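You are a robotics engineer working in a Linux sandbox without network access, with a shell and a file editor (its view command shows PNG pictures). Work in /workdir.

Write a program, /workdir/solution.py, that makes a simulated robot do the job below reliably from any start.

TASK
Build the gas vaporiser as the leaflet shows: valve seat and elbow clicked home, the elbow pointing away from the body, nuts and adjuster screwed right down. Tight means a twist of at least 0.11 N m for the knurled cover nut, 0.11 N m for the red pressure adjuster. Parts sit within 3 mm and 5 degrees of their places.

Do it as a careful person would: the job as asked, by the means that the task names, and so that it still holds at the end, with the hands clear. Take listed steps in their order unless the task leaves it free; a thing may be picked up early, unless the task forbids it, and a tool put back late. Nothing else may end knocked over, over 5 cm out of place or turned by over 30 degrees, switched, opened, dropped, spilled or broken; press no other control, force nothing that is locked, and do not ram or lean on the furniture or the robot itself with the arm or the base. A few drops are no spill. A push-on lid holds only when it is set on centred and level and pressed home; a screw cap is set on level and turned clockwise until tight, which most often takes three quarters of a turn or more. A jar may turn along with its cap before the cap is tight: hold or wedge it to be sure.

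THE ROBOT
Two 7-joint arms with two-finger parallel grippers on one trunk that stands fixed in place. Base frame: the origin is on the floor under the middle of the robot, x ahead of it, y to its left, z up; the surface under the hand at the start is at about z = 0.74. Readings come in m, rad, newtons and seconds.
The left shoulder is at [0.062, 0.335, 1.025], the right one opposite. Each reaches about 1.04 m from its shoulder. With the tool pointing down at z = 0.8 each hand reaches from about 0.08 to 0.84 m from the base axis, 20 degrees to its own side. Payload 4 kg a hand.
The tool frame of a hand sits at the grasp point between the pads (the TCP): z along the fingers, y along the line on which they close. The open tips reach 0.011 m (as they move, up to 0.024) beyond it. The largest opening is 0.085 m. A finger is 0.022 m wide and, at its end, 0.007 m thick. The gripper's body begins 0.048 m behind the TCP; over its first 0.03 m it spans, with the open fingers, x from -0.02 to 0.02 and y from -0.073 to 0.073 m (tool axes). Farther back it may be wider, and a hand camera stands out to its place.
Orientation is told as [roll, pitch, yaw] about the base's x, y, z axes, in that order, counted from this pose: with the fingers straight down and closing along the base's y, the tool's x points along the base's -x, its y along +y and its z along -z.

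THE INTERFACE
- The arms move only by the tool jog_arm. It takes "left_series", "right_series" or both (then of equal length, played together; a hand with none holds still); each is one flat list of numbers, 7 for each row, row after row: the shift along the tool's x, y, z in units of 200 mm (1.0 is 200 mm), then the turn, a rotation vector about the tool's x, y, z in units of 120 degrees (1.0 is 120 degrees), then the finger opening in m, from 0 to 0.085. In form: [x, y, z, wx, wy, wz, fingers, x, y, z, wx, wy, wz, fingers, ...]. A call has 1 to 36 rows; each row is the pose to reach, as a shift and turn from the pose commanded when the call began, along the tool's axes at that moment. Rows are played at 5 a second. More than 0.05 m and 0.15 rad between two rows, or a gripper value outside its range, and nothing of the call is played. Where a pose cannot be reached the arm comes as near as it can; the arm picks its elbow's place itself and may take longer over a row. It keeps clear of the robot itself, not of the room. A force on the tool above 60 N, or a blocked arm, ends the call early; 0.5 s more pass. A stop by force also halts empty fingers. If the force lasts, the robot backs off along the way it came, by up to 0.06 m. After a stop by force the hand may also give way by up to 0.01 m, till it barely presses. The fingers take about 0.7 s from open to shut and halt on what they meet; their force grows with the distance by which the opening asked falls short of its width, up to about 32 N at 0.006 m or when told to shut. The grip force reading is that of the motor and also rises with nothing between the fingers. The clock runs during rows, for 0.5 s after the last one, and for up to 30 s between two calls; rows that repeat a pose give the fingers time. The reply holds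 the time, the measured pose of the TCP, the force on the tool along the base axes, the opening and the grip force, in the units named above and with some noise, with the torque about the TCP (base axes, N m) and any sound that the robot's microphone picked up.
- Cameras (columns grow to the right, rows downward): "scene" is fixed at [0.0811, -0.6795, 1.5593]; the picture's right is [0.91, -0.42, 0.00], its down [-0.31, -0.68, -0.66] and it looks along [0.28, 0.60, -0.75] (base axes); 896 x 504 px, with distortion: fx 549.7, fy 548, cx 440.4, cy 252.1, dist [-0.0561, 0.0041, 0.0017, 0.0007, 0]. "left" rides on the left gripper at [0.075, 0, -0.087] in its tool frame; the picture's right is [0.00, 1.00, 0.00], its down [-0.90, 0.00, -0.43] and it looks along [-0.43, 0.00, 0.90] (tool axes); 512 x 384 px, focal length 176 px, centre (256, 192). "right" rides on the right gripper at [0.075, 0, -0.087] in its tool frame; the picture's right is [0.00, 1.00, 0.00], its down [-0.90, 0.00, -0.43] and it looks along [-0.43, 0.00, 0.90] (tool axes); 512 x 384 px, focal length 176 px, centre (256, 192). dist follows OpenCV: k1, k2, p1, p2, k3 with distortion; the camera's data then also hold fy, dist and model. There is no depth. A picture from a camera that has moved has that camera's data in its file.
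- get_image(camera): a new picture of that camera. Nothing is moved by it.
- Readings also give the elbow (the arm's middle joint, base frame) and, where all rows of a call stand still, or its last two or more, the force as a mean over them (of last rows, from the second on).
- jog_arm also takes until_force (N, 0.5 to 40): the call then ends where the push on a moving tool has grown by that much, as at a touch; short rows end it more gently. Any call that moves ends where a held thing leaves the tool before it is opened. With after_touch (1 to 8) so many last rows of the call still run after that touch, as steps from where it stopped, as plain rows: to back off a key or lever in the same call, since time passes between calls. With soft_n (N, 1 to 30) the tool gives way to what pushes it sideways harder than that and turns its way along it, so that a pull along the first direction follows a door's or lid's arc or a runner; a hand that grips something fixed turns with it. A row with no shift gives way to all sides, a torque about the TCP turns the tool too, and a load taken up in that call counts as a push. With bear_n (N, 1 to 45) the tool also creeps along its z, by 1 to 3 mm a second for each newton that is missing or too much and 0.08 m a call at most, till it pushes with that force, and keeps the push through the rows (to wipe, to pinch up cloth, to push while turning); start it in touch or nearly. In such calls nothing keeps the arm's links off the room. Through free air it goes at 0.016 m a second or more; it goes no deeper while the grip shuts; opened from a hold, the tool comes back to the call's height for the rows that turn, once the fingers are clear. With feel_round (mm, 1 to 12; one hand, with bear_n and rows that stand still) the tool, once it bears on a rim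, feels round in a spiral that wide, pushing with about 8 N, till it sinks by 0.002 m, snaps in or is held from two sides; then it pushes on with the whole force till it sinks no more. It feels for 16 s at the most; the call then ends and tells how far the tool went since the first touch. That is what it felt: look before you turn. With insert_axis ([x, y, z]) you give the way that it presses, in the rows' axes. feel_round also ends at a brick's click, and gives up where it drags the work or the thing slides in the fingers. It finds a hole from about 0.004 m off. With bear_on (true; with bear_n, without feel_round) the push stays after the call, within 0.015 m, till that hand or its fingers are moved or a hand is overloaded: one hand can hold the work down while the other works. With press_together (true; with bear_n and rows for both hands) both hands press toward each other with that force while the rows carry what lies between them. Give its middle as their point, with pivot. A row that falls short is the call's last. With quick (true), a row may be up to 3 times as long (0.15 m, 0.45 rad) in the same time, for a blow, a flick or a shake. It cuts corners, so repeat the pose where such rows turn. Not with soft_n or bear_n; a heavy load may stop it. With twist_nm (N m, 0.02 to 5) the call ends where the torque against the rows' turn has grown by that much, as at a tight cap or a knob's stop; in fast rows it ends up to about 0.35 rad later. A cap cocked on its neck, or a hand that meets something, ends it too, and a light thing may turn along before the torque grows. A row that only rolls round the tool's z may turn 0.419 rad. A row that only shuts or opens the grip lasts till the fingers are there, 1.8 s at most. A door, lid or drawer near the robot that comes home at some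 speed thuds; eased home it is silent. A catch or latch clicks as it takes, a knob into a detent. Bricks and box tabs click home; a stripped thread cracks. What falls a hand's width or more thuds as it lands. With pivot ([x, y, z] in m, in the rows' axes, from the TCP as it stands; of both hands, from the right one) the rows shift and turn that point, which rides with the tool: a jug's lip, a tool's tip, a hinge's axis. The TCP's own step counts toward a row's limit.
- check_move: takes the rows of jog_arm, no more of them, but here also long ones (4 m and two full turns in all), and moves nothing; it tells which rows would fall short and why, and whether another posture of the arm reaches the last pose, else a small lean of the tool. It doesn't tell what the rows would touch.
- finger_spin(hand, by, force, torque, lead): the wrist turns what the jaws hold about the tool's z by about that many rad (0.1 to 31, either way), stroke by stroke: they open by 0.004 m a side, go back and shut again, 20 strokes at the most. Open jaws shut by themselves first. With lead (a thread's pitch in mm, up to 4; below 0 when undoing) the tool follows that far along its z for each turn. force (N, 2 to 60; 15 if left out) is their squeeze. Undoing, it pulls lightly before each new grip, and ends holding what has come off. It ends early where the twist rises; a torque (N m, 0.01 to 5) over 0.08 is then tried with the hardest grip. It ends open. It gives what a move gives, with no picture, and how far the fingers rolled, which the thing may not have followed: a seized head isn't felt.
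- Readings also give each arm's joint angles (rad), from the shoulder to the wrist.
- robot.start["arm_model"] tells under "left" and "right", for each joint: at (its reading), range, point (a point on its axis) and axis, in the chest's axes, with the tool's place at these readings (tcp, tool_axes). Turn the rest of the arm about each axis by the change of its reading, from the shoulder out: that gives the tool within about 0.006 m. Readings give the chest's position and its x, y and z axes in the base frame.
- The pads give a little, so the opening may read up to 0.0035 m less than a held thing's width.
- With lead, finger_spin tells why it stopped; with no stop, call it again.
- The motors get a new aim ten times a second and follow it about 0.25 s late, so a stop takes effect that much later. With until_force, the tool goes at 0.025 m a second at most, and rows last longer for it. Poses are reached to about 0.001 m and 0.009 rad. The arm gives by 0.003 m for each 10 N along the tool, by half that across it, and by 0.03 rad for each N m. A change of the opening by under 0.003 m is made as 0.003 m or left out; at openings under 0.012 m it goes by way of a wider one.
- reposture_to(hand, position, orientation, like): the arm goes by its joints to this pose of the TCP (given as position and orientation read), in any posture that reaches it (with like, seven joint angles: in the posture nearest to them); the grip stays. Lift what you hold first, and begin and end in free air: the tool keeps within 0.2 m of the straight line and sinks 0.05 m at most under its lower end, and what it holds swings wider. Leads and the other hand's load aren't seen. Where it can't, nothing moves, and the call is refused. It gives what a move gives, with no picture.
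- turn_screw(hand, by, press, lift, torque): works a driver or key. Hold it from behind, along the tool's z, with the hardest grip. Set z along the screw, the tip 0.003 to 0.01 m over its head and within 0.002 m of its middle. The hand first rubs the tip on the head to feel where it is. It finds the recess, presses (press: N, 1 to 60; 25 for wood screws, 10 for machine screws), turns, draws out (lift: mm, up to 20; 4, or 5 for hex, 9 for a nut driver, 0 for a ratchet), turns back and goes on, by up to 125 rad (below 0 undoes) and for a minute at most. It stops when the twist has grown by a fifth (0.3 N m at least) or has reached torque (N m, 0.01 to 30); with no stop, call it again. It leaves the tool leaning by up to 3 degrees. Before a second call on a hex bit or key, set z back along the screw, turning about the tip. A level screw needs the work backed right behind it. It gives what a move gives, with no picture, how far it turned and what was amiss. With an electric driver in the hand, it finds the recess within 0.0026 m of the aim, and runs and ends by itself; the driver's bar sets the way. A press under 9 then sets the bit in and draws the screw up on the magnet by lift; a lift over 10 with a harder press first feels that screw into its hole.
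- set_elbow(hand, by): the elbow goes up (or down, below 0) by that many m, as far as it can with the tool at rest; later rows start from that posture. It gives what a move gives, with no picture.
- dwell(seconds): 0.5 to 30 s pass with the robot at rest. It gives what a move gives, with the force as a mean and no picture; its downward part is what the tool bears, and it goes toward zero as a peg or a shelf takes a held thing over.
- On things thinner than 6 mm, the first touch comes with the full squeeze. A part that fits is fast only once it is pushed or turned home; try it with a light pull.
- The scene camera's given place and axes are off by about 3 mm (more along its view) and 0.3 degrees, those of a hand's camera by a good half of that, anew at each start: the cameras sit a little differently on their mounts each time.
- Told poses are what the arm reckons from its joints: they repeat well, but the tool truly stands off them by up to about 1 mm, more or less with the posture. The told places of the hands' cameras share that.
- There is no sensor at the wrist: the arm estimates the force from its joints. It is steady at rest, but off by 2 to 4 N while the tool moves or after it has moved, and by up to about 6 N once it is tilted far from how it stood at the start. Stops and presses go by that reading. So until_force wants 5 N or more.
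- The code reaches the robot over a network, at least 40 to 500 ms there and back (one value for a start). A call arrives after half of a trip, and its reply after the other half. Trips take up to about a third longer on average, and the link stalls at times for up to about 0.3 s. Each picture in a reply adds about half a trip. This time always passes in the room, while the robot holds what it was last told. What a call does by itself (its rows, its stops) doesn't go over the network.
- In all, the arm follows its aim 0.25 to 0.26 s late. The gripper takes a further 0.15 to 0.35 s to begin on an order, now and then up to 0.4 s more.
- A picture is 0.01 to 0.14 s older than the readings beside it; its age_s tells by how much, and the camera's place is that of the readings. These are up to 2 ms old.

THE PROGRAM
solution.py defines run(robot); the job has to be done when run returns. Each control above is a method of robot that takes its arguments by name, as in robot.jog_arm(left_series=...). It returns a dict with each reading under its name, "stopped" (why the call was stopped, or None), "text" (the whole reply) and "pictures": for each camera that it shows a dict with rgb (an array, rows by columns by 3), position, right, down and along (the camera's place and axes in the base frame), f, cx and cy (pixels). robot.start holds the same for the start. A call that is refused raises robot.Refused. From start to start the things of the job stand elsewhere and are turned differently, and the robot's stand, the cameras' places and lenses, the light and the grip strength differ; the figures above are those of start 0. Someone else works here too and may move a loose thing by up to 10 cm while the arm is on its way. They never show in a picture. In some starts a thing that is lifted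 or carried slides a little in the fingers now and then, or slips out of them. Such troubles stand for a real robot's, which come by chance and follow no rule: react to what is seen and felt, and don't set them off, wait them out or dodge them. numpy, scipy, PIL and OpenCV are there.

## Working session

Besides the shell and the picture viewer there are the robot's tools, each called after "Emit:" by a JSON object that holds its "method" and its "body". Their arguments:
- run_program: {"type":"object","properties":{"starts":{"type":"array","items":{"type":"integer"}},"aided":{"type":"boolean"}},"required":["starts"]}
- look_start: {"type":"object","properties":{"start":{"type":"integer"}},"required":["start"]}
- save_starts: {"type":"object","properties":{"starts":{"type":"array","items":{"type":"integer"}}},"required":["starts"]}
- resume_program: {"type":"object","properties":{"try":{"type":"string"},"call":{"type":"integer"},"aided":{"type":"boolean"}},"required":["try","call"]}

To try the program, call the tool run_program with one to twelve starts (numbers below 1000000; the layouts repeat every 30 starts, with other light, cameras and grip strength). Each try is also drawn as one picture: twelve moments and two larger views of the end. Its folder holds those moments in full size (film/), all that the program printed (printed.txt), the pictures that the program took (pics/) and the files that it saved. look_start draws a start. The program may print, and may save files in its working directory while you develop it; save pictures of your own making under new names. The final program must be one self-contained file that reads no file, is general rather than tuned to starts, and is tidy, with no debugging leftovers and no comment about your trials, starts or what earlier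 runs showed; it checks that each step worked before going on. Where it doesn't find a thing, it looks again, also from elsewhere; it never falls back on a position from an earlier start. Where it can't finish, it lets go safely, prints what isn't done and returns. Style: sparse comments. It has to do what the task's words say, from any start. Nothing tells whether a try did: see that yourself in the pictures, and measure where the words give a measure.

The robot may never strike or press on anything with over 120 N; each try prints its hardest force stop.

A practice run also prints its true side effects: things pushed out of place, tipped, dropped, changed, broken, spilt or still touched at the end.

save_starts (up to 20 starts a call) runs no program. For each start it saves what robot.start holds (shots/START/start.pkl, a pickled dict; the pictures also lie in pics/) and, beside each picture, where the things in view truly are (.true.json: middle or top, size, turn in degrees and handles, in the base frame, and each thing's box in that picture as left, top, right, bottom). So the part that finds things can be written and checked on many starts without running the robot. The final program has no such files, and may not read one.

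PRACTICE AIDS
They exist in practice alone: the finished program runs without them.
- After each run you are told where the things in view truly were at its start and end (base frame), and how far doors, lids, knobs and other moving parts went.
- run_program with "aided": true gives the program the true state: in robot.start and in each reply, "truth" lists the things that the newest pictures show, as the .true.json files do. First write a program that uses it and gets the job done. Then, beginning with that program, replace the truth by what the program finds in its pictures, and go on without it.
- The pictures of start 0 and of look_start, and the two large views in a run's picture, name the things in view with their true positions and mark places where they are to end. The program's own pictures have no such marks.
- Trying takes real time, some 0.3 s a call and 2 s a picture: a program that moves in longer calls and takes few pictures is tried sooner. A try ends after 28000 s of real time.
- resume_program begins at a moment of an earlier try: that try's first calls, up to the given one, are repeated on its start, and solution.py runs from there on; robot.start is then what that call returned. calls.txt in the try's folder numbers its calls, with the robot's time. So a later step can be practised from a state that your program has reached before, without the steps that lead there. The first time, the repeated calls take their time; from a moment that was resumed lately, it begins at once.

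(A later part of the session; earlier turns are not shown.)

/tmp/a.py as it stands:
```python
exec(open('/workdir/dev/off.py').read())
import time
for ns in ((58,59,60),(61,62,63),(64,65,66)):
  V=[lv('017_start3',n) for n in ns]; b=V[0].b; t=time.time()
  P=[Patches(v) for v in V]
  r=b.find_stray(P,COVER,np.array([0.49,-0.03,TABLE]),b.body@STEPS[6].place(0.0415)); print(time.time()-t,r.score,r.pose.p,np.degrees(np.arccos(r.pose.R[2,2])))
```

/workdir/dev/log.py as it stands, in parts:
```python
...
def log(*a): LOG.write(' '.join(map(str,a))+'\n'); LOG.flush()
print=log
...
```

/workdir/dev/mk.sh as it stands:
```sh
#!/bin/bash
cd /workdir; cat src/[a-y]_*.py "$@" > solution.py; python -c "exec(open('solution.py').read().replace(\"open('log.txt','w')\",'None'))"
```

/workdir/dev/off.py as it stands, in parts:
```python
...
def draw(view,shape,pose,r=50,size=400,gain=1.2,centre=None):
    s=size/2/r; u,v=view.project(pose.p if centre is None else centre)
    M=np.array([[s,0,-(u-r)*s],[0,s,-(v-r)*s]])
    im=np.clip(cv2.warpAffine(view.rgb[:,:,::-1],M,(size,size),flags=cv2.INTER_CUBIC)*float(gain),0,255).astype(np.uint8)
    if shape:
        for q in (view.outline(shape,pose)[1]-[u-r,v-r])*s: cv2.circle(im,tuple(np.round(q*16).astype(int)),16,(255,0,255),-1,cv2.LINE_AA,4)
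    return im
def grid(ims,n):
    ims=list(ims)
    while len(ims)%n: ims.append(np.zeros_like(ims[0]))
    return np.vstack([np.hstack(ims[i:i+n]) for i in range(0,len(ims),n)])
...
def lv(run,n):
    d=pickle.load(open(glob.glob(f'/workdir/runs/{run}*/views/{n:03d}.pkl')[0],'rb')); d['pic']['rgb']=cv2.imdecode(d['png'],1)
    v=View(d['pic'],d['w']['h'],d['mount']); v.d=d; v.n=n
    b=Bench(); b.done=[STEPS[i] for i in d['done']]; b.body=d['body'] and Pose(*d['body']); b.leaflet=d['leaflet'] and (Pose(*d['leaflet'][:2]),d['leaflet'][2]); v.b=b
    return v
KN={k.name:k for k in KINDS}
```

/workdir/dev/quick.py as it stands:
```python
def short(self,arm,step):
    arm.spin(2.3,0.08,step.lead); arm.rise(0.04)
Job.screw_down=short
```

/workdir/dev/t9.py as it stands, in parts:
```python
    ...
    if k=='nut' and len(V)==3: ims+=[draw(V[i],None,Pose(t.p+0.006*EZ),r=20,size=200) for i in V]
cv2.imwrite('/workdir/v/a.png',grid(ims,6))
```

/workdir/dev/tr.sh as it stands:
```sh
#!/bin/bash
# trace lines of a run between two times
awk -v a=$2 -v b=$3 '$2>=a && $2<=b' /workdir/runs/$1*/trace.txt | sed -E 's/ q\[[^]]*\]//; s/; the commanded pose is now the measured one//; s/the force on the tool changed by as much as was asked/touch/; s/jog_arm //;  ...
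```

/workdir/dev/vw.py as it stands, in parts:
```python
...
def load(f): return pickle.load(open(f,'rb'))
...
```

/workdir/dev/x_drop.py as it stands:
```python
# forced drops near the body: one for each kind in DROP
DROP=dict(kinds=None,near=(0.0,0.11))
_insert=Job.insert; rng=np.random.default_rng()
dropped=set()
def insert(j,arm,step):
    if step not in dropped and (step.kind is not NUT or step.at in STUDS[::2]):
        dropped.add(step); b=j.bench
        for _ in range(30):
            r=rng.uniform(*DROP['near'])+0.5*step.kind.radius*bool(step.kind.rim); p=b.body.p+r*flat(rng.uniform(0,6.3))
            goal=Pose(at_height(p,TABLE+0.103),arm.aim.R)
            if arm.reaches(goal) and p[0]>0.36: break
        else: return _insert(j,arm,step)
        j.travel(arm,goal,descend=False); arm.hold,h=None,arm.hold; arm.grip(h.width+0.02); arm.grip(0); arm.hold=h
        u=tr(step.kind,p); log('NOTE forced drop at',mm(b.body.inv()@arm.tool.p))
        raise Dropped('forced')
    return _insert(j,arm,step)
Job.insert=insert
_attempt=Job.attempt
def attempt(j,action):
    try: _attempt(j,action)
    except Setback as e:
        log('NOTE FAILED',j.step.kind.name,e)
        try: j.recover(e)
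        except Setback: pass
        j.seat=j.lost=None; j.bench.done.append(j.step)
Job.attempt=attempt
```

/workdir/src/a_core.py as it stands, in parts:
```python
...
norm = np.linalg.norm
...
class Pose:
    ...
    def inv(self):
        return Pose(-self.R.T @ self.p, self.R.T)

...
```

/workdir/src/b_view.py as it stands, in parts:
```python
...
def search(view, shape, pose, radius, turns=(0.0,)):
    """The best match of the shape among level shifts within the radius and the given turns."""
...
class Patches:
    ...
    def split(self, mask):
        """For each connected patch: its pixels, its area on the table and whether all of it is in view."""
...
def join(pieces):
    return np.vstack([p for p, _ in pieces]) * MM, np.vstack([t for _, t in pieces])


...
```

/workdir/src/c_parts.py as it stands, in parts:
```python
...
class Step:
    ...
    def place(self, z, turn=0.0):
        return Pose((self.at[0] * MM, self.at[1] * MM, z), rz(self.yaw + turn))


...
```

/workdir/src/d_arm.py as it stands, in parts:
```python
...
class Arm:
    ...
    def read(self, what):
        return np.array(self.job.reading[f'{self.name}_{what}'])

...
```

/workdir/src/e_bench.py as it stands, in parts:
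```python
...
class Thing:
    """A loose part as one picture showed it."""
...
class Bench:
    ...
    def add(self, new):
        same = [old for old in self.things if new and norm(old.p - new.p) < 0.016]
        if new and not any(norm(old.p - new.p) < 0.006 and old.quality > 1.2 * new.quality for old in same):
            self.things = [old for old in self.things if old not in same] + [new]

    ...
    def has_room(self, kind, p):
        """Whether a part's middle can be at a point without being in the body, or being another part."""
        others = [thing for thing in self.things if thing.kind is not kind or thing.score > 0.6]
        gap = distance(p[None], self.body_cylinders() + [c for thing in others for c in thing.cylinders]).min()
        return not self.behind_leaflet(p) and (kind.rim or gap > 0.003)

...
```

```bash
cd /workdir && sed -i 's/and (kind.rim or gap > 0.003)/and (bool(kind.rim) or gap > 0.003)/' src/e_bench.py; python /tmp/a.py; bash dev/mk.sh dev/log.py dev/quick.py dev/x_drop.py
```

```text
11.036875247955322 0.8318443892534407 [ 0.4866436  -0.04935081  0.76776699] 30.589008895892913
9.706597328186035 0.8029740969428729 [ 0.4869122  -0.04953095  0.76824852] 31.152243147686
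9.624179124832153 0.6693344286003501 [ 0.48684274 -0.04925604  0.76736837] 29.503926148660078
```

Emit:
{"method": "run_program", "body": {"starts": [1,2,4,5], "aided": true}}

```text
start 1: the program ran to its end; ended at 3456 s after 2063 calls; force stops 0; side effects: none; picture: runs/018_start1/film.png
truly, at the start (base frame, m): vaporiser body middle [0.448, -0.004, 0.768], turned -90.0 degrees; bronze filter thimble middle [0.272, -0.048, 0.751], turned 56.0 degrees; valve rocker middle [0.406, 0.218, 0.745], turned -125.0 degrees; orange bossed diaphragm middle [0.509, 0.211, 0.749], turned 81.0 degrees; blue main spring middle [0.41, 0.134, 0.755], turned -27.0 degrees; nylon spring seat middle [0.412, 0.324, 0.747], turned -174.0 degrees; black tower cover middle [0.484, -0.209, 0.764], turned -84.0 degrees; brass valve seat middle [0.584, 0.057, 0.748], turned 25.0 degrees; knurled cover nut middle [0.304, -0.182, 0.746], turned -67.0 degrees; knurled cover nut middle [0.388, -0.143, 0.746], turned -122.0 degrees; knurled cover nut middle [0.305, -0.245, 0.746], turned -7.0 degrees; knurled cover nut middle [0.402, -0.343, 0.746], turned 136.0 degrees; red pressure adjuster middle [0.573, -0.035, 0.751], turned 34.0 degrees; green outlet elbow middle [0.529, -0.372, 0.751], turned -166.0 degrees; vaporiser leaflet middle [0.727, 0.05, 0.873], turned -92.0 degrees
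truly, at the end (base frame, m): vaporiser body middle [0.447, 0.019, 0.768], turned -114.0 degrees; orange bossed diaphragm middle [0.438, 0.027, 0.787], turned 65.0 degrees; blue main spring middle [0.438, 0.027, 0.797], turned 91.0 degrees; nylon spring seat middle [0.459, -0.011, 0.788], turned -166.0 degrees; black tower cover middle [0.347, 0.228, 0.764], turned -96.0 degrees; knurled cover nut middle [0.461, -0.033, 0.802], turned -174.0 degrees; knurled cover nut middle [0.445, 0.065, 0.787], turned -96.0 degrees; knurled cover nut middle [0.499, 0.051, 0.802], turned -167.0 degrees; knurled cover nut middle [0.377, 0.004, 0.802], turned 59.0 degrees; red pressure adjuster middle [0.522, -0.073, 0.752], turned -8.0 degrees; green outlet elbow middle [0.4, -0.058, 0.78], turned -114.0 degrees

start 2: the program ran to its end; ended at 2162 s after 1078 calls; force stops 0; side effects: none; picture: runs/018_start2/film.png
truly, at the start (base frame, m): vaporiser body middle [0.488, 0.021, 0.768], turned -90.0 degrees; bronze filter thimble middle [0.515, 0.174, 0.751], turned -149.0 degrees; valve rocker middle [0.49, 0.414, 0.745], turned 108.0 degrees; orange bossed diaphragm middle [0.348, 0.19, 0.749], turned 98.0 degrees; blue main spring middle [0.497, 0.241, 0.755], turned -96.0 degrees; nylon spring seat middle [0.483, 0.341, 0.747], turned 161.0 degrees; black tower cover middle [0.65, -0.292, 0.764], turned 29.0 degrees; brass valve seat middle [0.586, 0.093, 0.748], turned -51.0 degrees; knurled cover nut middle [0.391, -0.078, 0.746], turned 85.0 degrees; knurled cover nut middle [0.333, -0.104, 0.746], turned 94.0 degrees; knurled cover nut middle [0.49, -0.152, 0.746], turned 113.0 degrees; knurled cover nut middle [0.405, -0.246, 0.746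], turned 79.0 degrees; red pressure adjuster middle [0.59, -0.05, 0.751], turned 90.0 degrees; green outlet elbow middle [0.45, -0.306, 0.751], turned 155.0 degrees; vaporiser leaflet middle [0.721, 0.032, 0.873], turned -88.0 degrees
truly, at the end (base frame, m): vaporiser body middle [0.488, 0.021, 0.768], turned -89.0 degrees; bronze filter thimble middle [0.448, -0.039, 0.748], turned -115.0 degrees; valve rocker middle [0.493, 0.189, 0.745], turned -105.0 degrees; nylon spring seat middle [0.477, 0.026, 0.813], turned -88.0 degrees; black tower cover middle [0.476, 0.025, 0.806], turned 1.0 degrees; knurled cover nut middle [0.523, -0.02, 0.802], turned -86.0 degrees; knurled cover nut middle [0.522, 0.072, 0.802], turned -3.0 degrees; knurled cover nut middle [0.43, 0.07, 0.802], turned -1.0 degrees; knurled cover nut middle [0.431, -0.022, 0.802], turned -63.0 degrees; red pressure adjuster middle [0.476, 0.025, 0.838], turned -145.0 degrees; green outlet elbow middle [0.478, -0.068, 0.78], turned -89.0 degrees

start 4: the program ran to its end; ended at 1964 s after 1006 calls; force stops 0; side effects: none; picture: runs/018_start4/film.png
truly, at the start (base frame, m): vaporiser body middle [0.519, 0.017, 0.768], turned -80.0 degrees; bronze filter thimble middle [0.333, 0.321, 0.751], turned 50.0 degrees; valve rocker middle [0.326, 0.218, 0.745], turned -39.0 degrees; orange bossed diaphragm middle [0.616, 0.333, 0.749], turned -86.0 degrees; blue main spring middle [0.336, -0.066, 0.755], turned 20.0 degrees; nylon spring seat middle [0.417, 0.251, 0.747], turned -12.0 degrees; black tower cover middle [0.52, -0.238, 0.764], turned -91.0 degrees; brass valve seat middle [0.536, 0.168, 0.748], turned -143.0 degrees; knurled cover nut middle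 [0.399, -0.065, 0.746], turned 55.0 degrees; knurled cover nut middle [0.332, -0.218, 0.746], turned 88.0 degrees; knurled cover nut middle [0.371, -0.142, 0.746], turned 106.0 degrees; knurled cover nut middle [0.419, -0.253, 0.746], turned -82.0 degrees; red pressure adjuster middle [0.64, -0.128, 0.751], turned 144.0 degrees; green outlet elbow middle [0.62, -0.307, 0.751], turned -66.0 degrees
truly, at the end (base frame, m): vaporiser body middle [0.522, 0.016, 0.768], turned -79.0 degrees; black tower cover middle [0.51, 0.018, 0.806], turned -79.0 degrees; knurled cover nut middle [0.564, -0.018, 0.802], turned -93.0 degrees; knurled cover nut middle [0.473, -0.036, 0.802], turned -7.0 degrees; knurled cover nut middle [0.456, 0.054, 0.802], turned -3.0 degrees; knurled cover nut middle [0.546, 0.072, 0.802], turned -144.0 degrees; red pressure adjuster middle [0.51, 0.018, 0.838], turned 0.0 degrees; green outlet elbow middle [0.527, -0.074, 0.78], turned -80.0 degrees

start 5: the program ran to its end; ended at 5156 s after 2517 calls; force stops 8, the hardest at 75 N; side effects: vr filter on the floor; picture: runs/018_start5/film.png
truly, at the start (base frame, m): vaporiser body middle [0.422, -0.019, 0.768], turned -84.0 degrees; bronze filter thimble middle [0.302, 0.428, 0.751], turned 145.0 degrees; valve rocker middle [0.491, 0.15, 0.745], turned -30.0 degrees; orange bossed diaphragm middle [0.333, 0.18, 0.749], turned -141.0 degrees; blue main spring middle [0.501, 0.243, 0.755], turned 158.0 degrees; nylon spring seat middle [0.542, 0.3, 0.747], turned 160.0 degrees; black tower cover middle [0.536, -0.209, 0.764], turned -78.0 degrees; brass valve seat middle [0.561, 0.155, 0.748], turned 90.0 degrees; knurled cover nut middle [0.289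, -0.098, 0.746], turned -157.0 degrees; knurled cover nut middle [0.267, -0.184, 0.746], turned -115.0 degrees; knurled cover nut middle [0.335, -0.184, 0.746], turned -13.0 degrees; knurled cover nut middle [0.308, -0.249, 0.746], turned -67.0 degrees; red pressure adjuster middle [0.534, 0.031, 0.751], turned -118.0 degrees; green outlet elbow middle [0.418, -0.257, 0.751], turned 90.0 degrees; vaporiser leaflet middle [0.74, -0.047, 0.873], turned -96.0 degrees
truly, at the end (base frame, m): vaporiser body middle [0.551, -0.04, 0.768], turned -132.0 degrees; valve rocker middle [0.465, -0.047, 0.745], turned -44.0 degrees; orange bossed diaphragm middle [0.545, -0.029, 0.787], turned 138.0 degrees; blue main spring middle [0.545, -0.029, 0.797], turned -44.0 degrees; nylon spring seat middle [0.539, 0.011, 0.788], turned 46.0 degrees; black tower cover middle [0.5, 0.326, 0.764], turned -99.0 degrees; brass valve seat middle [0.532, -0.121, 0.747], turned 25.0 degrees; knurled cover nut middle [0.533, -0.066, 0.79], turned -52.0 degrees; knurled cover nut middle [0.565, 0.002, 0.787], turned 150.0 degrees; knurled cover nut middle [0.549, -0.094, 0.802], turned -81.0 degrees; knurled cover nut middle [0.48, -0.033, 0.802], turned 163.0 degrees; red pressure adjuster middle [0.425, -0.149, 0.751], turned -96.0 degrees; green outlet elbow middle [0.483, -0.099, 0.78], turned -131.0 degrees
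```

```bash
cd /workdir; cat > dev/sd.py <<'EOF'
import sys,glob,re
# compact per-step story of forced-drop runs
for r in sorted(glob.glob('/workdir/runs/'+sys.argv[1])):
    print('####',r.split('/')[-1]); out=[]; last=None; N=int(sys.argv[2]) if len(sys.argv)>2 else 7
    def flush():
        if out: print(last+':',' | '.join(out[:N]+(['...',out[-1]] if len(out)>N+1 else out[N:])))
        out.clear()
    for l in open(r+'/log.txt'):
        l=l.strip()
        if l.startswith('=='):
            k=l.split(' ',2)[2]
            if k!=last: flush(); last=k
            t=l.split()[1]; continue
        if 'forced drop' in l:
            if out: flush()
            out.append(f'@{float(t):.0f} drop'+re.sub(r'\.\d','',l[l.index('('):]))
        elif 'stray' in l: out.append(re.sub(r'(\d)\.\d(?=[ )])',r'\1',l[l.index(' v')+1:]))
        elif l.startswith('Trying again') and 'forced' not in l: out.append('!'+l[14:60])
        elif re.search('FAILED|Not done|Error|END|turn_up|relocate|retrieve|upside|regrip|sits False|left the tool',l): out.append(l.replace('NOTE ','')[:50 if 'FAILED' in l or 'END' in l or 'Error' in l else 18])
    flush()
EOF
python dev/sd.py '018*' 6
```

```text
#### 018_start1
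filter: @86 drop(41 19 117) | v18 s0.64 at(14 27 17) tilt15 truth(28 -25 18) tilt90 | retrieve | !a finger came down on something | v22 s0.51 at(18 -38 30) tilt144 truth(28 -24 18) tilt90 | v25 s0.69 at(14 26 28) tilt5 truth(27 -24 18) tilt90 | ... | FAILED filter the fingers missed the filter
valve seat: @470 drop(78 50 102) | upside_down False | 514.5 jog_arm   st | !the valve seat slipped out of the fingers | upside_down False
rocker: @568 drop(-64 -74 108)
diaphragm: @628 drop(-77 -85 103) | v87 s0.92 at(-79 -90 30) tilt27 truth(-80 -91 31) tilt27 | retrieve | 674.0 jog_arm   st | !the diaphragm slipped out of the fingers
spring: @710 drop(5 30 108) | turn_up
spring seat: @797 drop(35 0 124) | !there is no place from which to look | !there is no place from which to look | !there is no place from which to look | !there is no place from which to look | !there is no place from which to look | ... | FAILED spring seat there is no place from which to
cover: @831 drop(-40 24 148) | v116 s0.73 at(-95 34 52) tilt32 truth(-96 33 52) tilt32 | v119 s0.79 at(-95 34 52) tilt31 truth(-97 32 52) tilt32 | retrieve | !the cover does not go in | !the cover has slid in the fingers | ... | FAILED cover the cover slipped out of the fingers
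nut: @1754 drop(-36 -9 141) | upside_down False | v205 s0.40 at(81 1 52) tilt99 truth(45 44 62) tilt0 | retrieve | !the fingers missed the nut | upside_down False | ... | upside_down False
adjuster: @2490 drop(20 -1 148) | v323 s0.74 at(39 8 54) tilt64 truth(39 7 53) tilt60 | retrieve | 2541.9 jog_arm   s | !the adjuster slipped out of the fingers | v327 None truth(39 11 53) tilt60 | ... | FAILED adjuster the adjuster does not go in
elbow: turn_up | 3262.0 jog_arm   s | !the elbow slipped out of the fingers | 3262.7 jog_arm   s | !the right arm was stopped: stopped in row 1 (r
elbow: @3264 drop(-35 66 141) | turn_up | relocate | retrieve | 3305.9 jog_arm   s | !the elbow is caught | ... | END 3456.1 done 13 real 2847
#### 018_start2
filter: @90 drop(59 -15 102) | turn_up | relocate | retrieve | !a finger came down on something | turn_up | ... | FAILED filter a finger came down on something
valve seat: @272 drop(15 35 103) | valve seat v30 s0.86 at(19 9 18) tilt177 truth(19 9 18) tilt180 | retrieve | !a finger came down on something | valve seat v34 s0.58 at(119 -131 18) tilt14 truth(19 9 18) tilt180 | valve seat v37 s0.65 at(260 -69 13) tilt29 truth(17 6 18) tilt180 | ... | FAILED valve seat the left arm does not reach its 
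rocker: @605 drop(-85 16 104) | v71 s0.82 at(-5 44 52) tilt68 truth(-155 21 5) tilt0 | v74 s0.89 at(103 140 24) tilt70 truth(-155 21 5) tilt0 | retrieve | !the fingers missed the rocker | v78 s0.74 at(248 275 24) tilt77 truth(-154 22 5) tilt0 | ... | FAILED rocker the fingers missed the rocker
diaphragm: @1002 drop(27 50 102) | v128 None truth(24 72 43) tilt46 | v137 s0.35 at(24 46 96) tilt64 truth(24 72 43) tilt46 | retrieve | !the fingers missed the diaphragm | v141 s0.43 at(67 48 18) tilt73 truth(24 72 43) tilt46 | ... | retrieve
spring: @1256 drop(-30 -10 103) | v168 s0.63 at(-33 -10 58) tilt18 truth(-29 -9 57) tilt4 | retrieve
spring seat: @1348 drop(-53 65 102) | upside_down False
cover: @1413 drop(-103 67 188)
nut: @1488 drop(51 -8 124) | upside_down False | upside_down False | upside_down False
nut: @1607 drop(1 27 141) | turn_up | relocate | turn_up | upside_down False | upside_down False
adjuster: !the fingers missed the adjuster
adjuster: @1838 drop(-9 84 103) | v241 None truth(-517 107 13) tilt90 | turn_up | relocate | turn_up | upside_down False
elbow: turn_up
elbow: @2045 drop(88 53 124) | END 2162.3 done 13 real 1748
#### 018_start4
filter: @90 drop(21 46 102) | v18 s0.54 at(34 21 81) tilt164 truth(19 50 55) tilt0 | retrieve | !the fingers missed the filter | v22 s0.64 at(14 27 16) tilt19 truth(19 49 55) tilt0 | retrieve | ... | turn_up
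valve seat: @282 drop(-6 5 102) | valve seat v40 s0.72 at(-11 -1 23) tilt55 truth(-9 -0 24) tilt58 | retrieve | !the valve seat is caught | valve seat v44 s0.83 at(-11 -1 22) tilt26 truth(-10 -0 23) tilt29 | retrieve | ... | upside_down False
rocker: @511 drop(-18 16 108) | v59 s0.90 at(-10 29 28) tilt45 truth(-10 28 29) tilt46 | retrieve | !a finger came down on something | v63 s0.73 at(77 4 44) tilt53 truth(-15 26 20) tilt12 | v66 s0.93 at(-14 26 19) tilt13 truth(-15 26 20) tilt12 | ... | FAILED rocker a finger came down on something
diaphragm: @820 drop(-39 52 103) | v102 s0.37 at(-45 30 60) tilt83 truth(-39 71 44) tilt49 | retrieve | !the fingers missed the diaphragm | v106 s0.87 at(-39 82 39) tilt39 truth(-38 83 39) tilt39 | v109 s0.39 at(-17 33 19) tilt80 truth(-38 83 39) tilt39 | ... | retrieve
spring: @994 drop(36 55 117) | v130 s0.44 at(65 150 8) tilt76 truth(65 149 13) tilt90 | v133 s0.76 at(65 150 12) tilt90 truth(66 149 13) tilt90 | retrieve | turn_up | relocate | turn_up
spring seat: @1179 drop(23 30 124) | v149 s0.92 at(24 31 48) tilt1 truth(24 31 48) tilt0 | retrieve | upside_down False
cover: @1285 drop(-123 -58 149) | v164 s0.84 at(-142 -56 33) tilt9 truth(-141 -55 32) tilt9 | retrieve
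nut: @1392 drop(-8 32 140) | v178 s0.86 at(-10 33 58) tilt19 truth(-10 33 58) tilt18 | retrieve | upside_down False | upside_down False | upside_down False
nut: @1540 drop(-14 84 108) | relocate | upside_down False | upside_down False
adjuster: @1692 drop(-30 -24 148) | v211 s0.82 at(-28 -23 61) tilt2 truth(-28 -23 61) tilt0 | retrieve | upside_down False
elbow: turn_up
elbow: @1793 drop(-16 6 180) | turn_up | END 1963.5 done 13 real 1616
#### 018_start5
filter: @96 drop(63 64 117) | turn_up | relocate | retrieve | !the fingers missed the filter | v20 s0.69 at(15 30 21) tilt149 truth(115 100 8) tilt90 | ... | FAILED filter the fingers missed the filter
valve seat: @645 drop(-10 11 109) | valve seat v80 s0.38 at(-49 109 19) tilt102 truth(-11 11 8) tilt0 | valve seat v83 s0.62 at(-51 111 10) tilt76 truth(-11 11 8) tilt0 | retrieve | !the fingers missed the valve seat | 738.2 jog_arm   st | ... | FAILED valve seat there is no place from which to 
rocker: @1158 drop(50 21 124) | v137 s0.75 at(147 -130 13) tilt52 truth(44 39 5) tilt0 | v140 s0.97 at(307 -234 4) tilt109 truth(44 39 5) tilt0 | retrieve | !the fingers missed the rocker | !the left arm does not reach its pose | ... | FAILED rocker the left arm does not reach its pose
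diaphragm: @1295 drop(-23 -67 103) | v153 s0.88 at(-25 -66 46) tilt51 truth(-26 -67 46) tilt52 | retrieve
spring: @1403 drop(-3 -2 117) | v167 s0.75 at(-26 -15 53) tilt92 truth(-25 -13 54) tilt92 | retrieve | 1451.9 jog_arm   s | !the spring slipped out of the fingers | v171 s0.74 at(-25 -9 54) tilt87 truth(-27 -9 54) tilt92 | ... | turn_up
spring seat: @1608 drop(-40 -7 103) | !there is no place from which to look | !there is no place from which to look | !there is no place from which to look | !there is no place from which to look | !there is no place from which to look | ... | FAILED spring seat there is no place from which to
cover: @1645 drop(-44 -27 149) | v192 s0.73 at(-95 -33 51) tilt34 truth(-96 -32 51) tilt35 | v195 s0.74 at(-95 -32 51) tilt34 truth(-96 -31 51) tilt35 | retrieve | !the cover does not go in | !the cover does not go in | ... | FAILED cover the cover does not go in
nut: @2806 drop(51 5 108) | v281 s0.78 at(189 -23 2) tilt73 truth(37 5 50) tilt90 | v284 s0.61 at(189 -25 11) tilt92 truth(37 5 50) tilt90 | retrieve | !the fingers missed the nut | 2898.7 jog_arm   s | ... | upside_down False
nut: @3761 drop(-12 -20 140) | v434 s0.59 at(-40 -14 53) tilt22 truth(-40 -14 47) tilt0 | retrieve | !the fingers missed the nut | v438 s0.43 at(59 -56 17) tilt78 truth(38 8 50) tilt90 | v441 s0.48 at(45 44 66) tilt3 truth(44 45 62) tilt0 | ... | upside_down False
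adjuster: @3986 drop(39 21 148) | upside_down False | !the adjuster does not go in | upside_down False | !the adjuster does not go in | upside_down False | ... | FAILED adjuster the adjuster does not go in
elbow: turn_up
elbow: @4887 drop(-0 -61 164) | v560 s0.50 at(-108 -198 23) tilt63 truth(-110 -214 16) tilt135 | v563 s0.77 at(-112 -203 18) tilt136 truth(-110 -214 16) tilt135 | retrieve | turn_up | END 5155.7 done 13 real 3878
```

```bash
cd /workdir && grep -A8 'forced drop at (35' runs/018_start1/log.txt | cut -c1-140; bash dev/tr.sh 018_start1 815 832 150 | tail -4; echo; grep -E 'stopped' runs/018_start5/trace.txt | grep -v -E 'as much as was asked|left the tool|twist' | sed -E 's/ q\[[^]]*\]//; s/; the commanded pose is now the measured one//; s/, /,/g' | cut -c1-230 | head -14; grep -E '^    body' runs/018_start5/log.txt | awk '{s=substr($NF,2)+0; if(s<0.5) print}' | head -8
```

```text
NOTE forced drop at (35.3 0.1 124.9)
Trying again: forced
== 820.4 spring seat
    body v111 d(0.6 -1.7 0.3) 0.0 s0.92
    body v112 d(-0.0 -0.1 0.3) 0.0 s0.92
  sits True v112 d(0.4 0.3) 0.0 s0.71 truth (-0.8 -0.0) foot 42 tilt 180 yaw -163
  inspect right there is no place from which to look v112 for spring seat upright [ 0.775 -0.181] s0.50 v3 err(351.0 -171.9) tilt4
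Trying again: there is no place from which to look
== 831.0 spring seat
411 820.4 spring_seat left [0.4247,-0.0082,0.9147] [0.004,0.004,2.355] F[1.3,0.1,-0.6] w0.0 | 
412 821.8 spring_seat left [0.3715,0.0443,0.8529] [0.002,-0.004,2.355] F[0.8,0.3,2.9] w0.0848 | 
414 827.4 spring_seat left [0.3808,0.0789,0.8425] [0.002,-0.006,2.356] F[1.7,-0.8,2.4] w0.0848 | 
417 831.0 spring_seat left [0.3484,0.4807,0.9988] [0.0,-0.002,1.573] F[1.9,-0.6,2.2] w0.0848 | 

769 1813.2 cover jog_arm {'bear_n': 9,'feel_round': 2} left [0.572,0.0995,0.8385] [-0.01,0.004,1.784] F[-0.5,-2.4,-2.2] w0.044 | the left tool went since the first touch: [-0.0017,-0.0023,-0.0052] / stopped in row 8 (left hand): i
824 1945.4 cover jog_arm {'bear_n': 9,'feel_round': 2} left [0.564,0.1045,0.8385] [-0.025,0.004,1.794] F[-0.4,0.9,-3.3] w0.044 | the left tool went since the first touch: [-0.0003,-0.0028,-0.0061] / stopped in row 8 (left hand): i
837 1981.7 cover jog_arm {'bear_n': 9,'feel_round': 2} left [0.5647,0.1079,0.8376] [-0.016,-0.009,1.724] F[-0.6,-0.3,-2.2] w0.0424 | the left tool went since the first touch: [-0.0003,-0.0006,-0.0062] / stopped in row 8 (left hand
998 2343.9 cover jog_arm {'bear_n': 9,'feel_round': 2} left [0.542,0.1131,0.8376] [-0.04,-0.009,2.97] F[0.4,0.7,-3.8] w0.0424 | the left tool went since the first touch: [0.0036,0.0003,-0.006] / stopped in row 8 (left hand): it sa
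1779 3863.6 nut jog_arm {} left [0.58,-0.0801,0.8129] [0.004,0.023,2.878] F[-0.7,3.8,0.3] w0.018 | stops so far: 1 / stopped in row 2 (left hand): the arm was blocked (hand on something outside) || inhand (4.9 -0.5 8.0) tilt 8 z [
1785 3871.3 nut jog_arm {} left [0.5785,-0.0764,0.8084] [-0.016,0.004,2.883] F[-0.4,3.1,-1.0] w0.018 | stops so far: 2,the hardest at 69 N / stopped in row 2 (left hand): the force on the tool passed its limit at 69 N (the reading
1790 3877.5 nut jog_arm {} left [0.5775,-0.0773,0.8083] [-0.012,0.006,2.888] F[0.5,1.5,-5.8] w0.018 | stops so far: 3,the hardest at 69 N / stopped in row 2 (left hand): the force on the tool passed its limit at 68 N (the readings
1796 3884.5 nut jog_arm {} left [0.5778,-0.0758,0.8085] [-0.019,0.01,2.898] F[-2.1,1.9,-5.5] w0.018 | stops so far: 4,the hardest at 74 N / stopped in row 1 (left hand): the force on the tool passed its limit at 74 N (the readings
1801 3890.8 nut jog_arm {} left [0.5786,-0.0771,0.8084] [-0.015,0.007,2.911] F[-0.2,3.0,-4.9] w0.018 | stops so far: 5,the hardest at 74 N / stopped in row 2 (left hand): the force on the tool passed its limit at 69 N (the reading
1806 3897.0 nut jog_arm {} left [0.5778,-0.0766,0.8085] [-0.014,0.005,2.92] F[-0.1,0.8,-3.5] w0.018 | stops so far: 6,the hardest at 74 N / stopped in row 2 (left hand): the force on the tool passed its limit at 71 N (the readings
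1811 3902.8 nut jog_arm {} left [0.5776,-0.0765,0.8085] [-0.016,0.005,2.927] F[1.4,0.9,-4.5] w0.018 | stops so far: 7,the hardest at 75 N / stopped in row 1 (left hand): the force on the tool passed its limit at 75 N (the readings
1816 3909.1 nut jog_arm {} left [0.5773,-0.0769,0.8086] [-0.017,0.0,2.932] F[0.4,1.5,-5.0] w0.018 | stops so far: 8,the hardest at 75 N / stopped in row 2 (left hand): the force on the tool passed its limit at 72 N (the readings a
1822 3916.3 nut jog_arm {} left [0.5772,-0.0753,0.8083] [-0.016,0.01,2.939] F[-1.1,1.7,-2.3] w0.018 | stops so far: 9,the hardest at 75 N / stopped in row 1 (left hand): the force on the tool passed its limit at 75 N (the readings
2505 5134.7 elbow jog_arm {'bear_n': 9,'feel_round': 2} left [0.4905,-0.0892,0.8028] [0.023,-0.012,-2.288] F[-0.2,-0.2,0.3] w0.026 | the left tool went since the first touch: [-0.0008,0.0016,-0.0102] / stops so far: 9,the hardest 
    body v31 d(1.7 5.6 -0.1) -2.3 s0.27
    body v34 d(-5.5 -1.4 -0.0) 0.1 s0.36
    body v38 d(-3.5 -2.2 -0.1) -4.1 s0.44
    body v42 d(-5.0 -0.8 -0.0) -3.9 s0.44
    body v46 d(-5.7 -2.7 -0.1) -2.7 s0.38
    body v50 d(-5.3 -2.5 0.1) -2.4 s0.46
    body v55 d(0.0 3.1 0.4) 1.9 s0.31
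    body v58 d(-0.2 -0.2 -0.1) 2.1 s0.31
```

```bash
cd /workdir && cat > dev/stray.py <<'EOF'
exec(open('/workdir/dev/off.py').read())
NAMES={'filter':'bronze filter thimble','valve seat':'brass valve seat','rocker':'valve rocker','diaphragm':'orange bossed diaphragm','spring':'blue main spring','spring seat':'nylon spring seat','cover':'black tower cover','nut':'knurled cover nut','adjuster':'red pressure adjuster','elbow':'green outlet elbow'}
def cases(pattern,kinds=None):
    """distinct true stray states with their pictures"""
    seen=set()
    for r in sorted(glob.glob('/workdir/runs/'+pattern)):
        run=r.split('/')[-1]
        try: S=pickle.load(open(r+'/strays.pkl','rb'))
        except FileNotFoundError: continue
        for s in S:
            if kinds and s['kind'] not in kinds: continue
            V=[lv(run,n) for n in s['views']]; b=V[0].b; kind=KN[s['kind']]
            done=[b.body@st.place(st.home+kind.height/2).p for st in b.done if st.kind is kind]
            T=[t for v in V for t in v.d['truth'] if t['name']==NAMES[kind.name] and all(norm(np.array(t['centre'])-p)>0.012 for p in done)]
            if not T: continue
            t=min(T,key=lambda t:norm(np.array(t['centre'][:2])-s['around'][:2])); key=(run,kind.name,tuple(np.round(np.array(t['centre'])/0.012)))
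            if key in seen or norm(np.array(t['centre'][:2])-s['around'][:2])>0.1: continue
            seen.add(key)
            b.things=[]
            for k,po,p,pp,pR,sc in s['things']:
                x=Thing(KN[k],po,Pose(p),Pose(p).inv()@Pose(pp,pR),sc,V[0]); b.things.append(x)
            yield run,s,V,b,kind,t
EOF
cat > /tmp/a.py <<'EOF'
exec(open('/workdir/dev/stray.py').read())
ims=[]
for run,s,V,b,kind,t in cases('018*',['filter','rocker','diaphragm','valve seat']):
    im=draw(V[0],None,Pose(t['centre']),r=75 if kind.rim else 40,size=220,gain=1.3); cv2.putText(im,f"{run[-1]} v{V[0].n} {kind.name[:6]} {t['tilt']}",(2,12),0,0.45,(255,255,0)); ims.append(im)
cv2.imwrite('/workdir/v/a.png',grid(ims[:28],7)); print(len(ims))
EOF
python /tmp/a.py
```

```text
19
```

View /workdir/v/a.png

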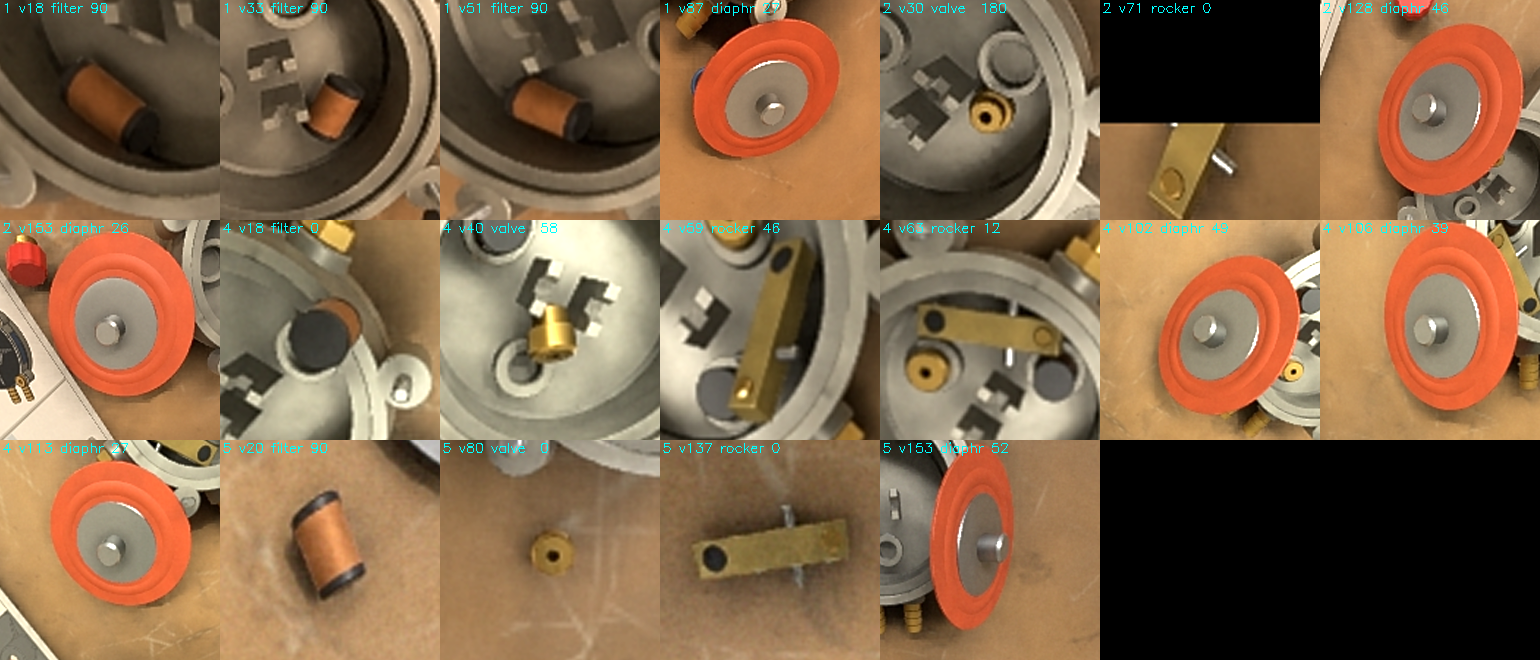

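```bash
cd /workdir && python - <<'EOF'
import pickle,glob
last=None
for f in sorted(glob.glob('runs/018_start5/views/*'))[:150]:
    d=pickle.load(open(f,'rb')); t=[t for t in d['truth'] if 'body' in t['name']]
    if t:
        k=(round(t[0]['centre'][0],2),round(t[0]['centre'][1],2),round(t[0]['yaw']/3)*3)
        if k!=last: print(f[-7:-4],k,d['by'][-3:],d['body'] and d['body'][0][:2].round(3)); last=k
EOF
sed -n '/forced drop/,$p' runs/018_start5/log.txt | head -32 | cut -c1-130
```

```text
001 (0.42, -0.02, -84) ['survey', 'overview', 'look_down'] None
026 (0.52, -0.04, -84) ['g', 'set_down', 'look_down'] [ 0.411 -0.016]
093 (0.52, -0.05, -84) ['put_in', 'account_for', 'look_down'] [ 0.405 -0.018]
100 (0.42, -0.09, -99) ['g', 'set_down', 'look_down'] [ 0.403 -0.023]
108 (0.44, -0.06, -81) ['put_in', 'account_for', 'look_down'] [ 0.403 -0.023]
119 (0.56, 0.03, -66) ['g', 'set_down', 'look_down'] [ 0.403 -0.023]
131 (0.58, 0.1, -72) ['g', 'set_down', 'look_down'] [ 0.403 -0.023]
NOTE forced drop at (63.3 64.3 117.1)
Trying again: forced
== 123.5 filter
  inspect right filter lying [ 0.467 -0.077] s0.60 v18 err(0.7 -0.0) tilt90
  turn_up
  relocate
  NOTE retrieve
Trying again: the fingers missed the filter
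== 159.1 filter
  inspect right None v19 for filter lying [ 0.467 -0.077] s0.60 v18 err(-56.3 42.0) tilt90
    body v20 d(1.2 1.3 0.2) 0.1 s0.87
  NOTE stray filter v20 s0.69 at(15.9 30.5 21.5) tilt149 truth(115.1 100.5 8.0) tilt90
    body v23 d(-0.0 -0.3 0.1) -0.1 s0.89
  NOTE stray filter v23 s0.70 at(14.6 28.0 16.8) tilt19 truth(114.7 100.7 8.0) tilt90
  NOTE retrieve
  set_down
  inspect right None v30 for filter upright [ 0.459 -0.088] s0.44 v29 err(-63.4 33.0) tilt90
    body v31 d(1.7 5.6 -0.1) -2.3 s0.27
  NOTE stray filter v31 s0.59 at(49.3 136.3 33.2) tilt144 truth(116.5 99.5 8.0) tilt90
    body v34 d(-5.5 -1.4 -0.0) 0.1 s0.36
  NOTE stray filter v34 s0.67 at(50.8 120.9 30.3) tilt15 truth(116.5 99.5 8.0) tilt90
  NOTE retrieve
Trying again: a finger came down on something
== 312.8 filter
    body v38 d(-3.5 -2.2 -0.1) -4.1 s0.44
  NOTE stray filter v38 s0.64 at(48.7 119.8 29.2) tilt153 truth(116.5 99.5 8.0) tilt90
  NOTE retrieve
Trying again: a finger came down on something
== 349.6 filter
    body v42 d(-5.0 -0.8 -0.0) -3.9 s0.44
  NOTE stray filter v42 s0.54 at(53.3 130.1 39.1) tilt106 truth(116.5 99.5 8.0) tilt90
  NOTE retrieve
```

```bash
cd /workdir; ls; wc -l src/*.py dev/*.py dev/*.sh; cat src/a_core.py
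```

```text
dev
pics
runs
shots
solution.py
src
src_old
start0
v
    99 src/a_core.py
   277 src/b_view.py
   148 src/c_parts.py
   241 src/d_arm.py
   294 src/e_bench.py
   633 src/f_job.py
    75 dev/base.py
    17 dev/e1.py
    11 dev/e10.py
    30 dev/e2.py
    37 dev/e3.py
    45 dev/e4.py
   119 dev/e5.py
    14 dev/e6.py
    38 dev/e7.py
   112 dev/e8.py
    17 dev/e9.py
    65 dev/geo.py
    84 dev/job0.py
    92 dev/log.py
    50 dev/off.py
    10 dev/post.py
     3 dev/quick.py
    20 dev/sd.py
    11 dev/show.py
    22 dev/stray.py
     5 dev/sub.py
    33 dev/t1.py
    21 dev/t10.py
    17 dev/t11.py
     7 dev/t2.py
    33 dev/t3.py
     7 dev/t4.py
    22 dev/t5.py
    15 dev/t6.py
    27 dev/t7.py
    14 dev/t8.py
    16 dev/t9.py
    15 dev/vw.py
    26 dev/x_drop.py
    38 dev/x_post.py
     2 dev/mk.sh
     2 dev/p.sh
     3 dev/sm.sh
     3 dev/tr.sh
  2870 total
"""Builds the gas vaporiser in the order of its leaflet."""
import copy
import re
from itertools import product

import cv2
import numpy as np
from scipy import ndimage
from scipy.spatial.transform import Rotation

MM = 1e-3
TABLE = 0.74
EX, EY, EZ = np.eye(3)
TOOL_DOWN = np.diag([-1.0, 1.0, -1.0])
CAMERA_AT = np.array([0.075, 0.0, -0.087])
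CAMERA_AXES = Rotation.from_euler('zy', [90, -25.5], degrees=True).as_matrix()
WRIST_AT = np.array([0.0, 0.0, -0.3095])
UPPER_ARM, FOREARM = 0.421, 0.314
WALL = 0.6  # the arm's joints stay on the near side of this y
rad = np.radians
norm = np.linalg.norm


class Setback(Exception):
    """Something did not go as planned; the step may be tried again."""


class Dropped(Setback):
    """The part is neither in the fingers nor in its place."""


def rot(v):
    return cv2.Rodrigues(np.asarray(v, float))[0]


def rotvec(R):
    return Rotation.from_matrix(R).as_rotvec()


def rz(a):
    return rot([0.0, 0.0, a])


def wrap(a):
    return (a + np.pi) % (2 * np.pi) - np.pi


def unit(v):
    return v / norm(v)


def heading(v):
    return np.arctan2(v[1], v[0])


def flat(a):
    return np.array([np.cos(a), np.sin(a), 0.0])


def at_height(p, z):
    return np.array([p[0], p[1], z])


def down(yaw, pitch=0.0):
    return rz(yaw) @ rot([0.0, -pitch, 0.0]) @ TOOL_DOWN


def yaw_of(R):
    return heading(R[:, 1]) - np.pi / 2


def tip_reach(width):
    """How far the finger tips stand beyond the TCP at this opening."""
    return np.sqrt(0.0575 ** 2 - (width / 2 - 0.0055) ** 2) - 0.0334


class Pose:
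    def __init__(self, p, R=None):
        self.p = np.array(p, float)
        self.R = np.eye(3) if R is None else np.array(R, float)

    def __matmul__(self, other):
        if isinstance(other, Pose):
            return Pose(self.p + self.R @ other.p, self.R @ other.R)
        return np.asarray(other, float) @ self.R.T + self.p

    def inv(self):
        return Pose(-self.R.T @ self.p, self.R.T)

    def shifted(self, d):
        return Pose(self.p + d, self.R)

    @property
    def yaw(self):
        return heading(self.R[:, 0])


def pivoted(point, R):
    return Pose(point - R @ point, R)
```

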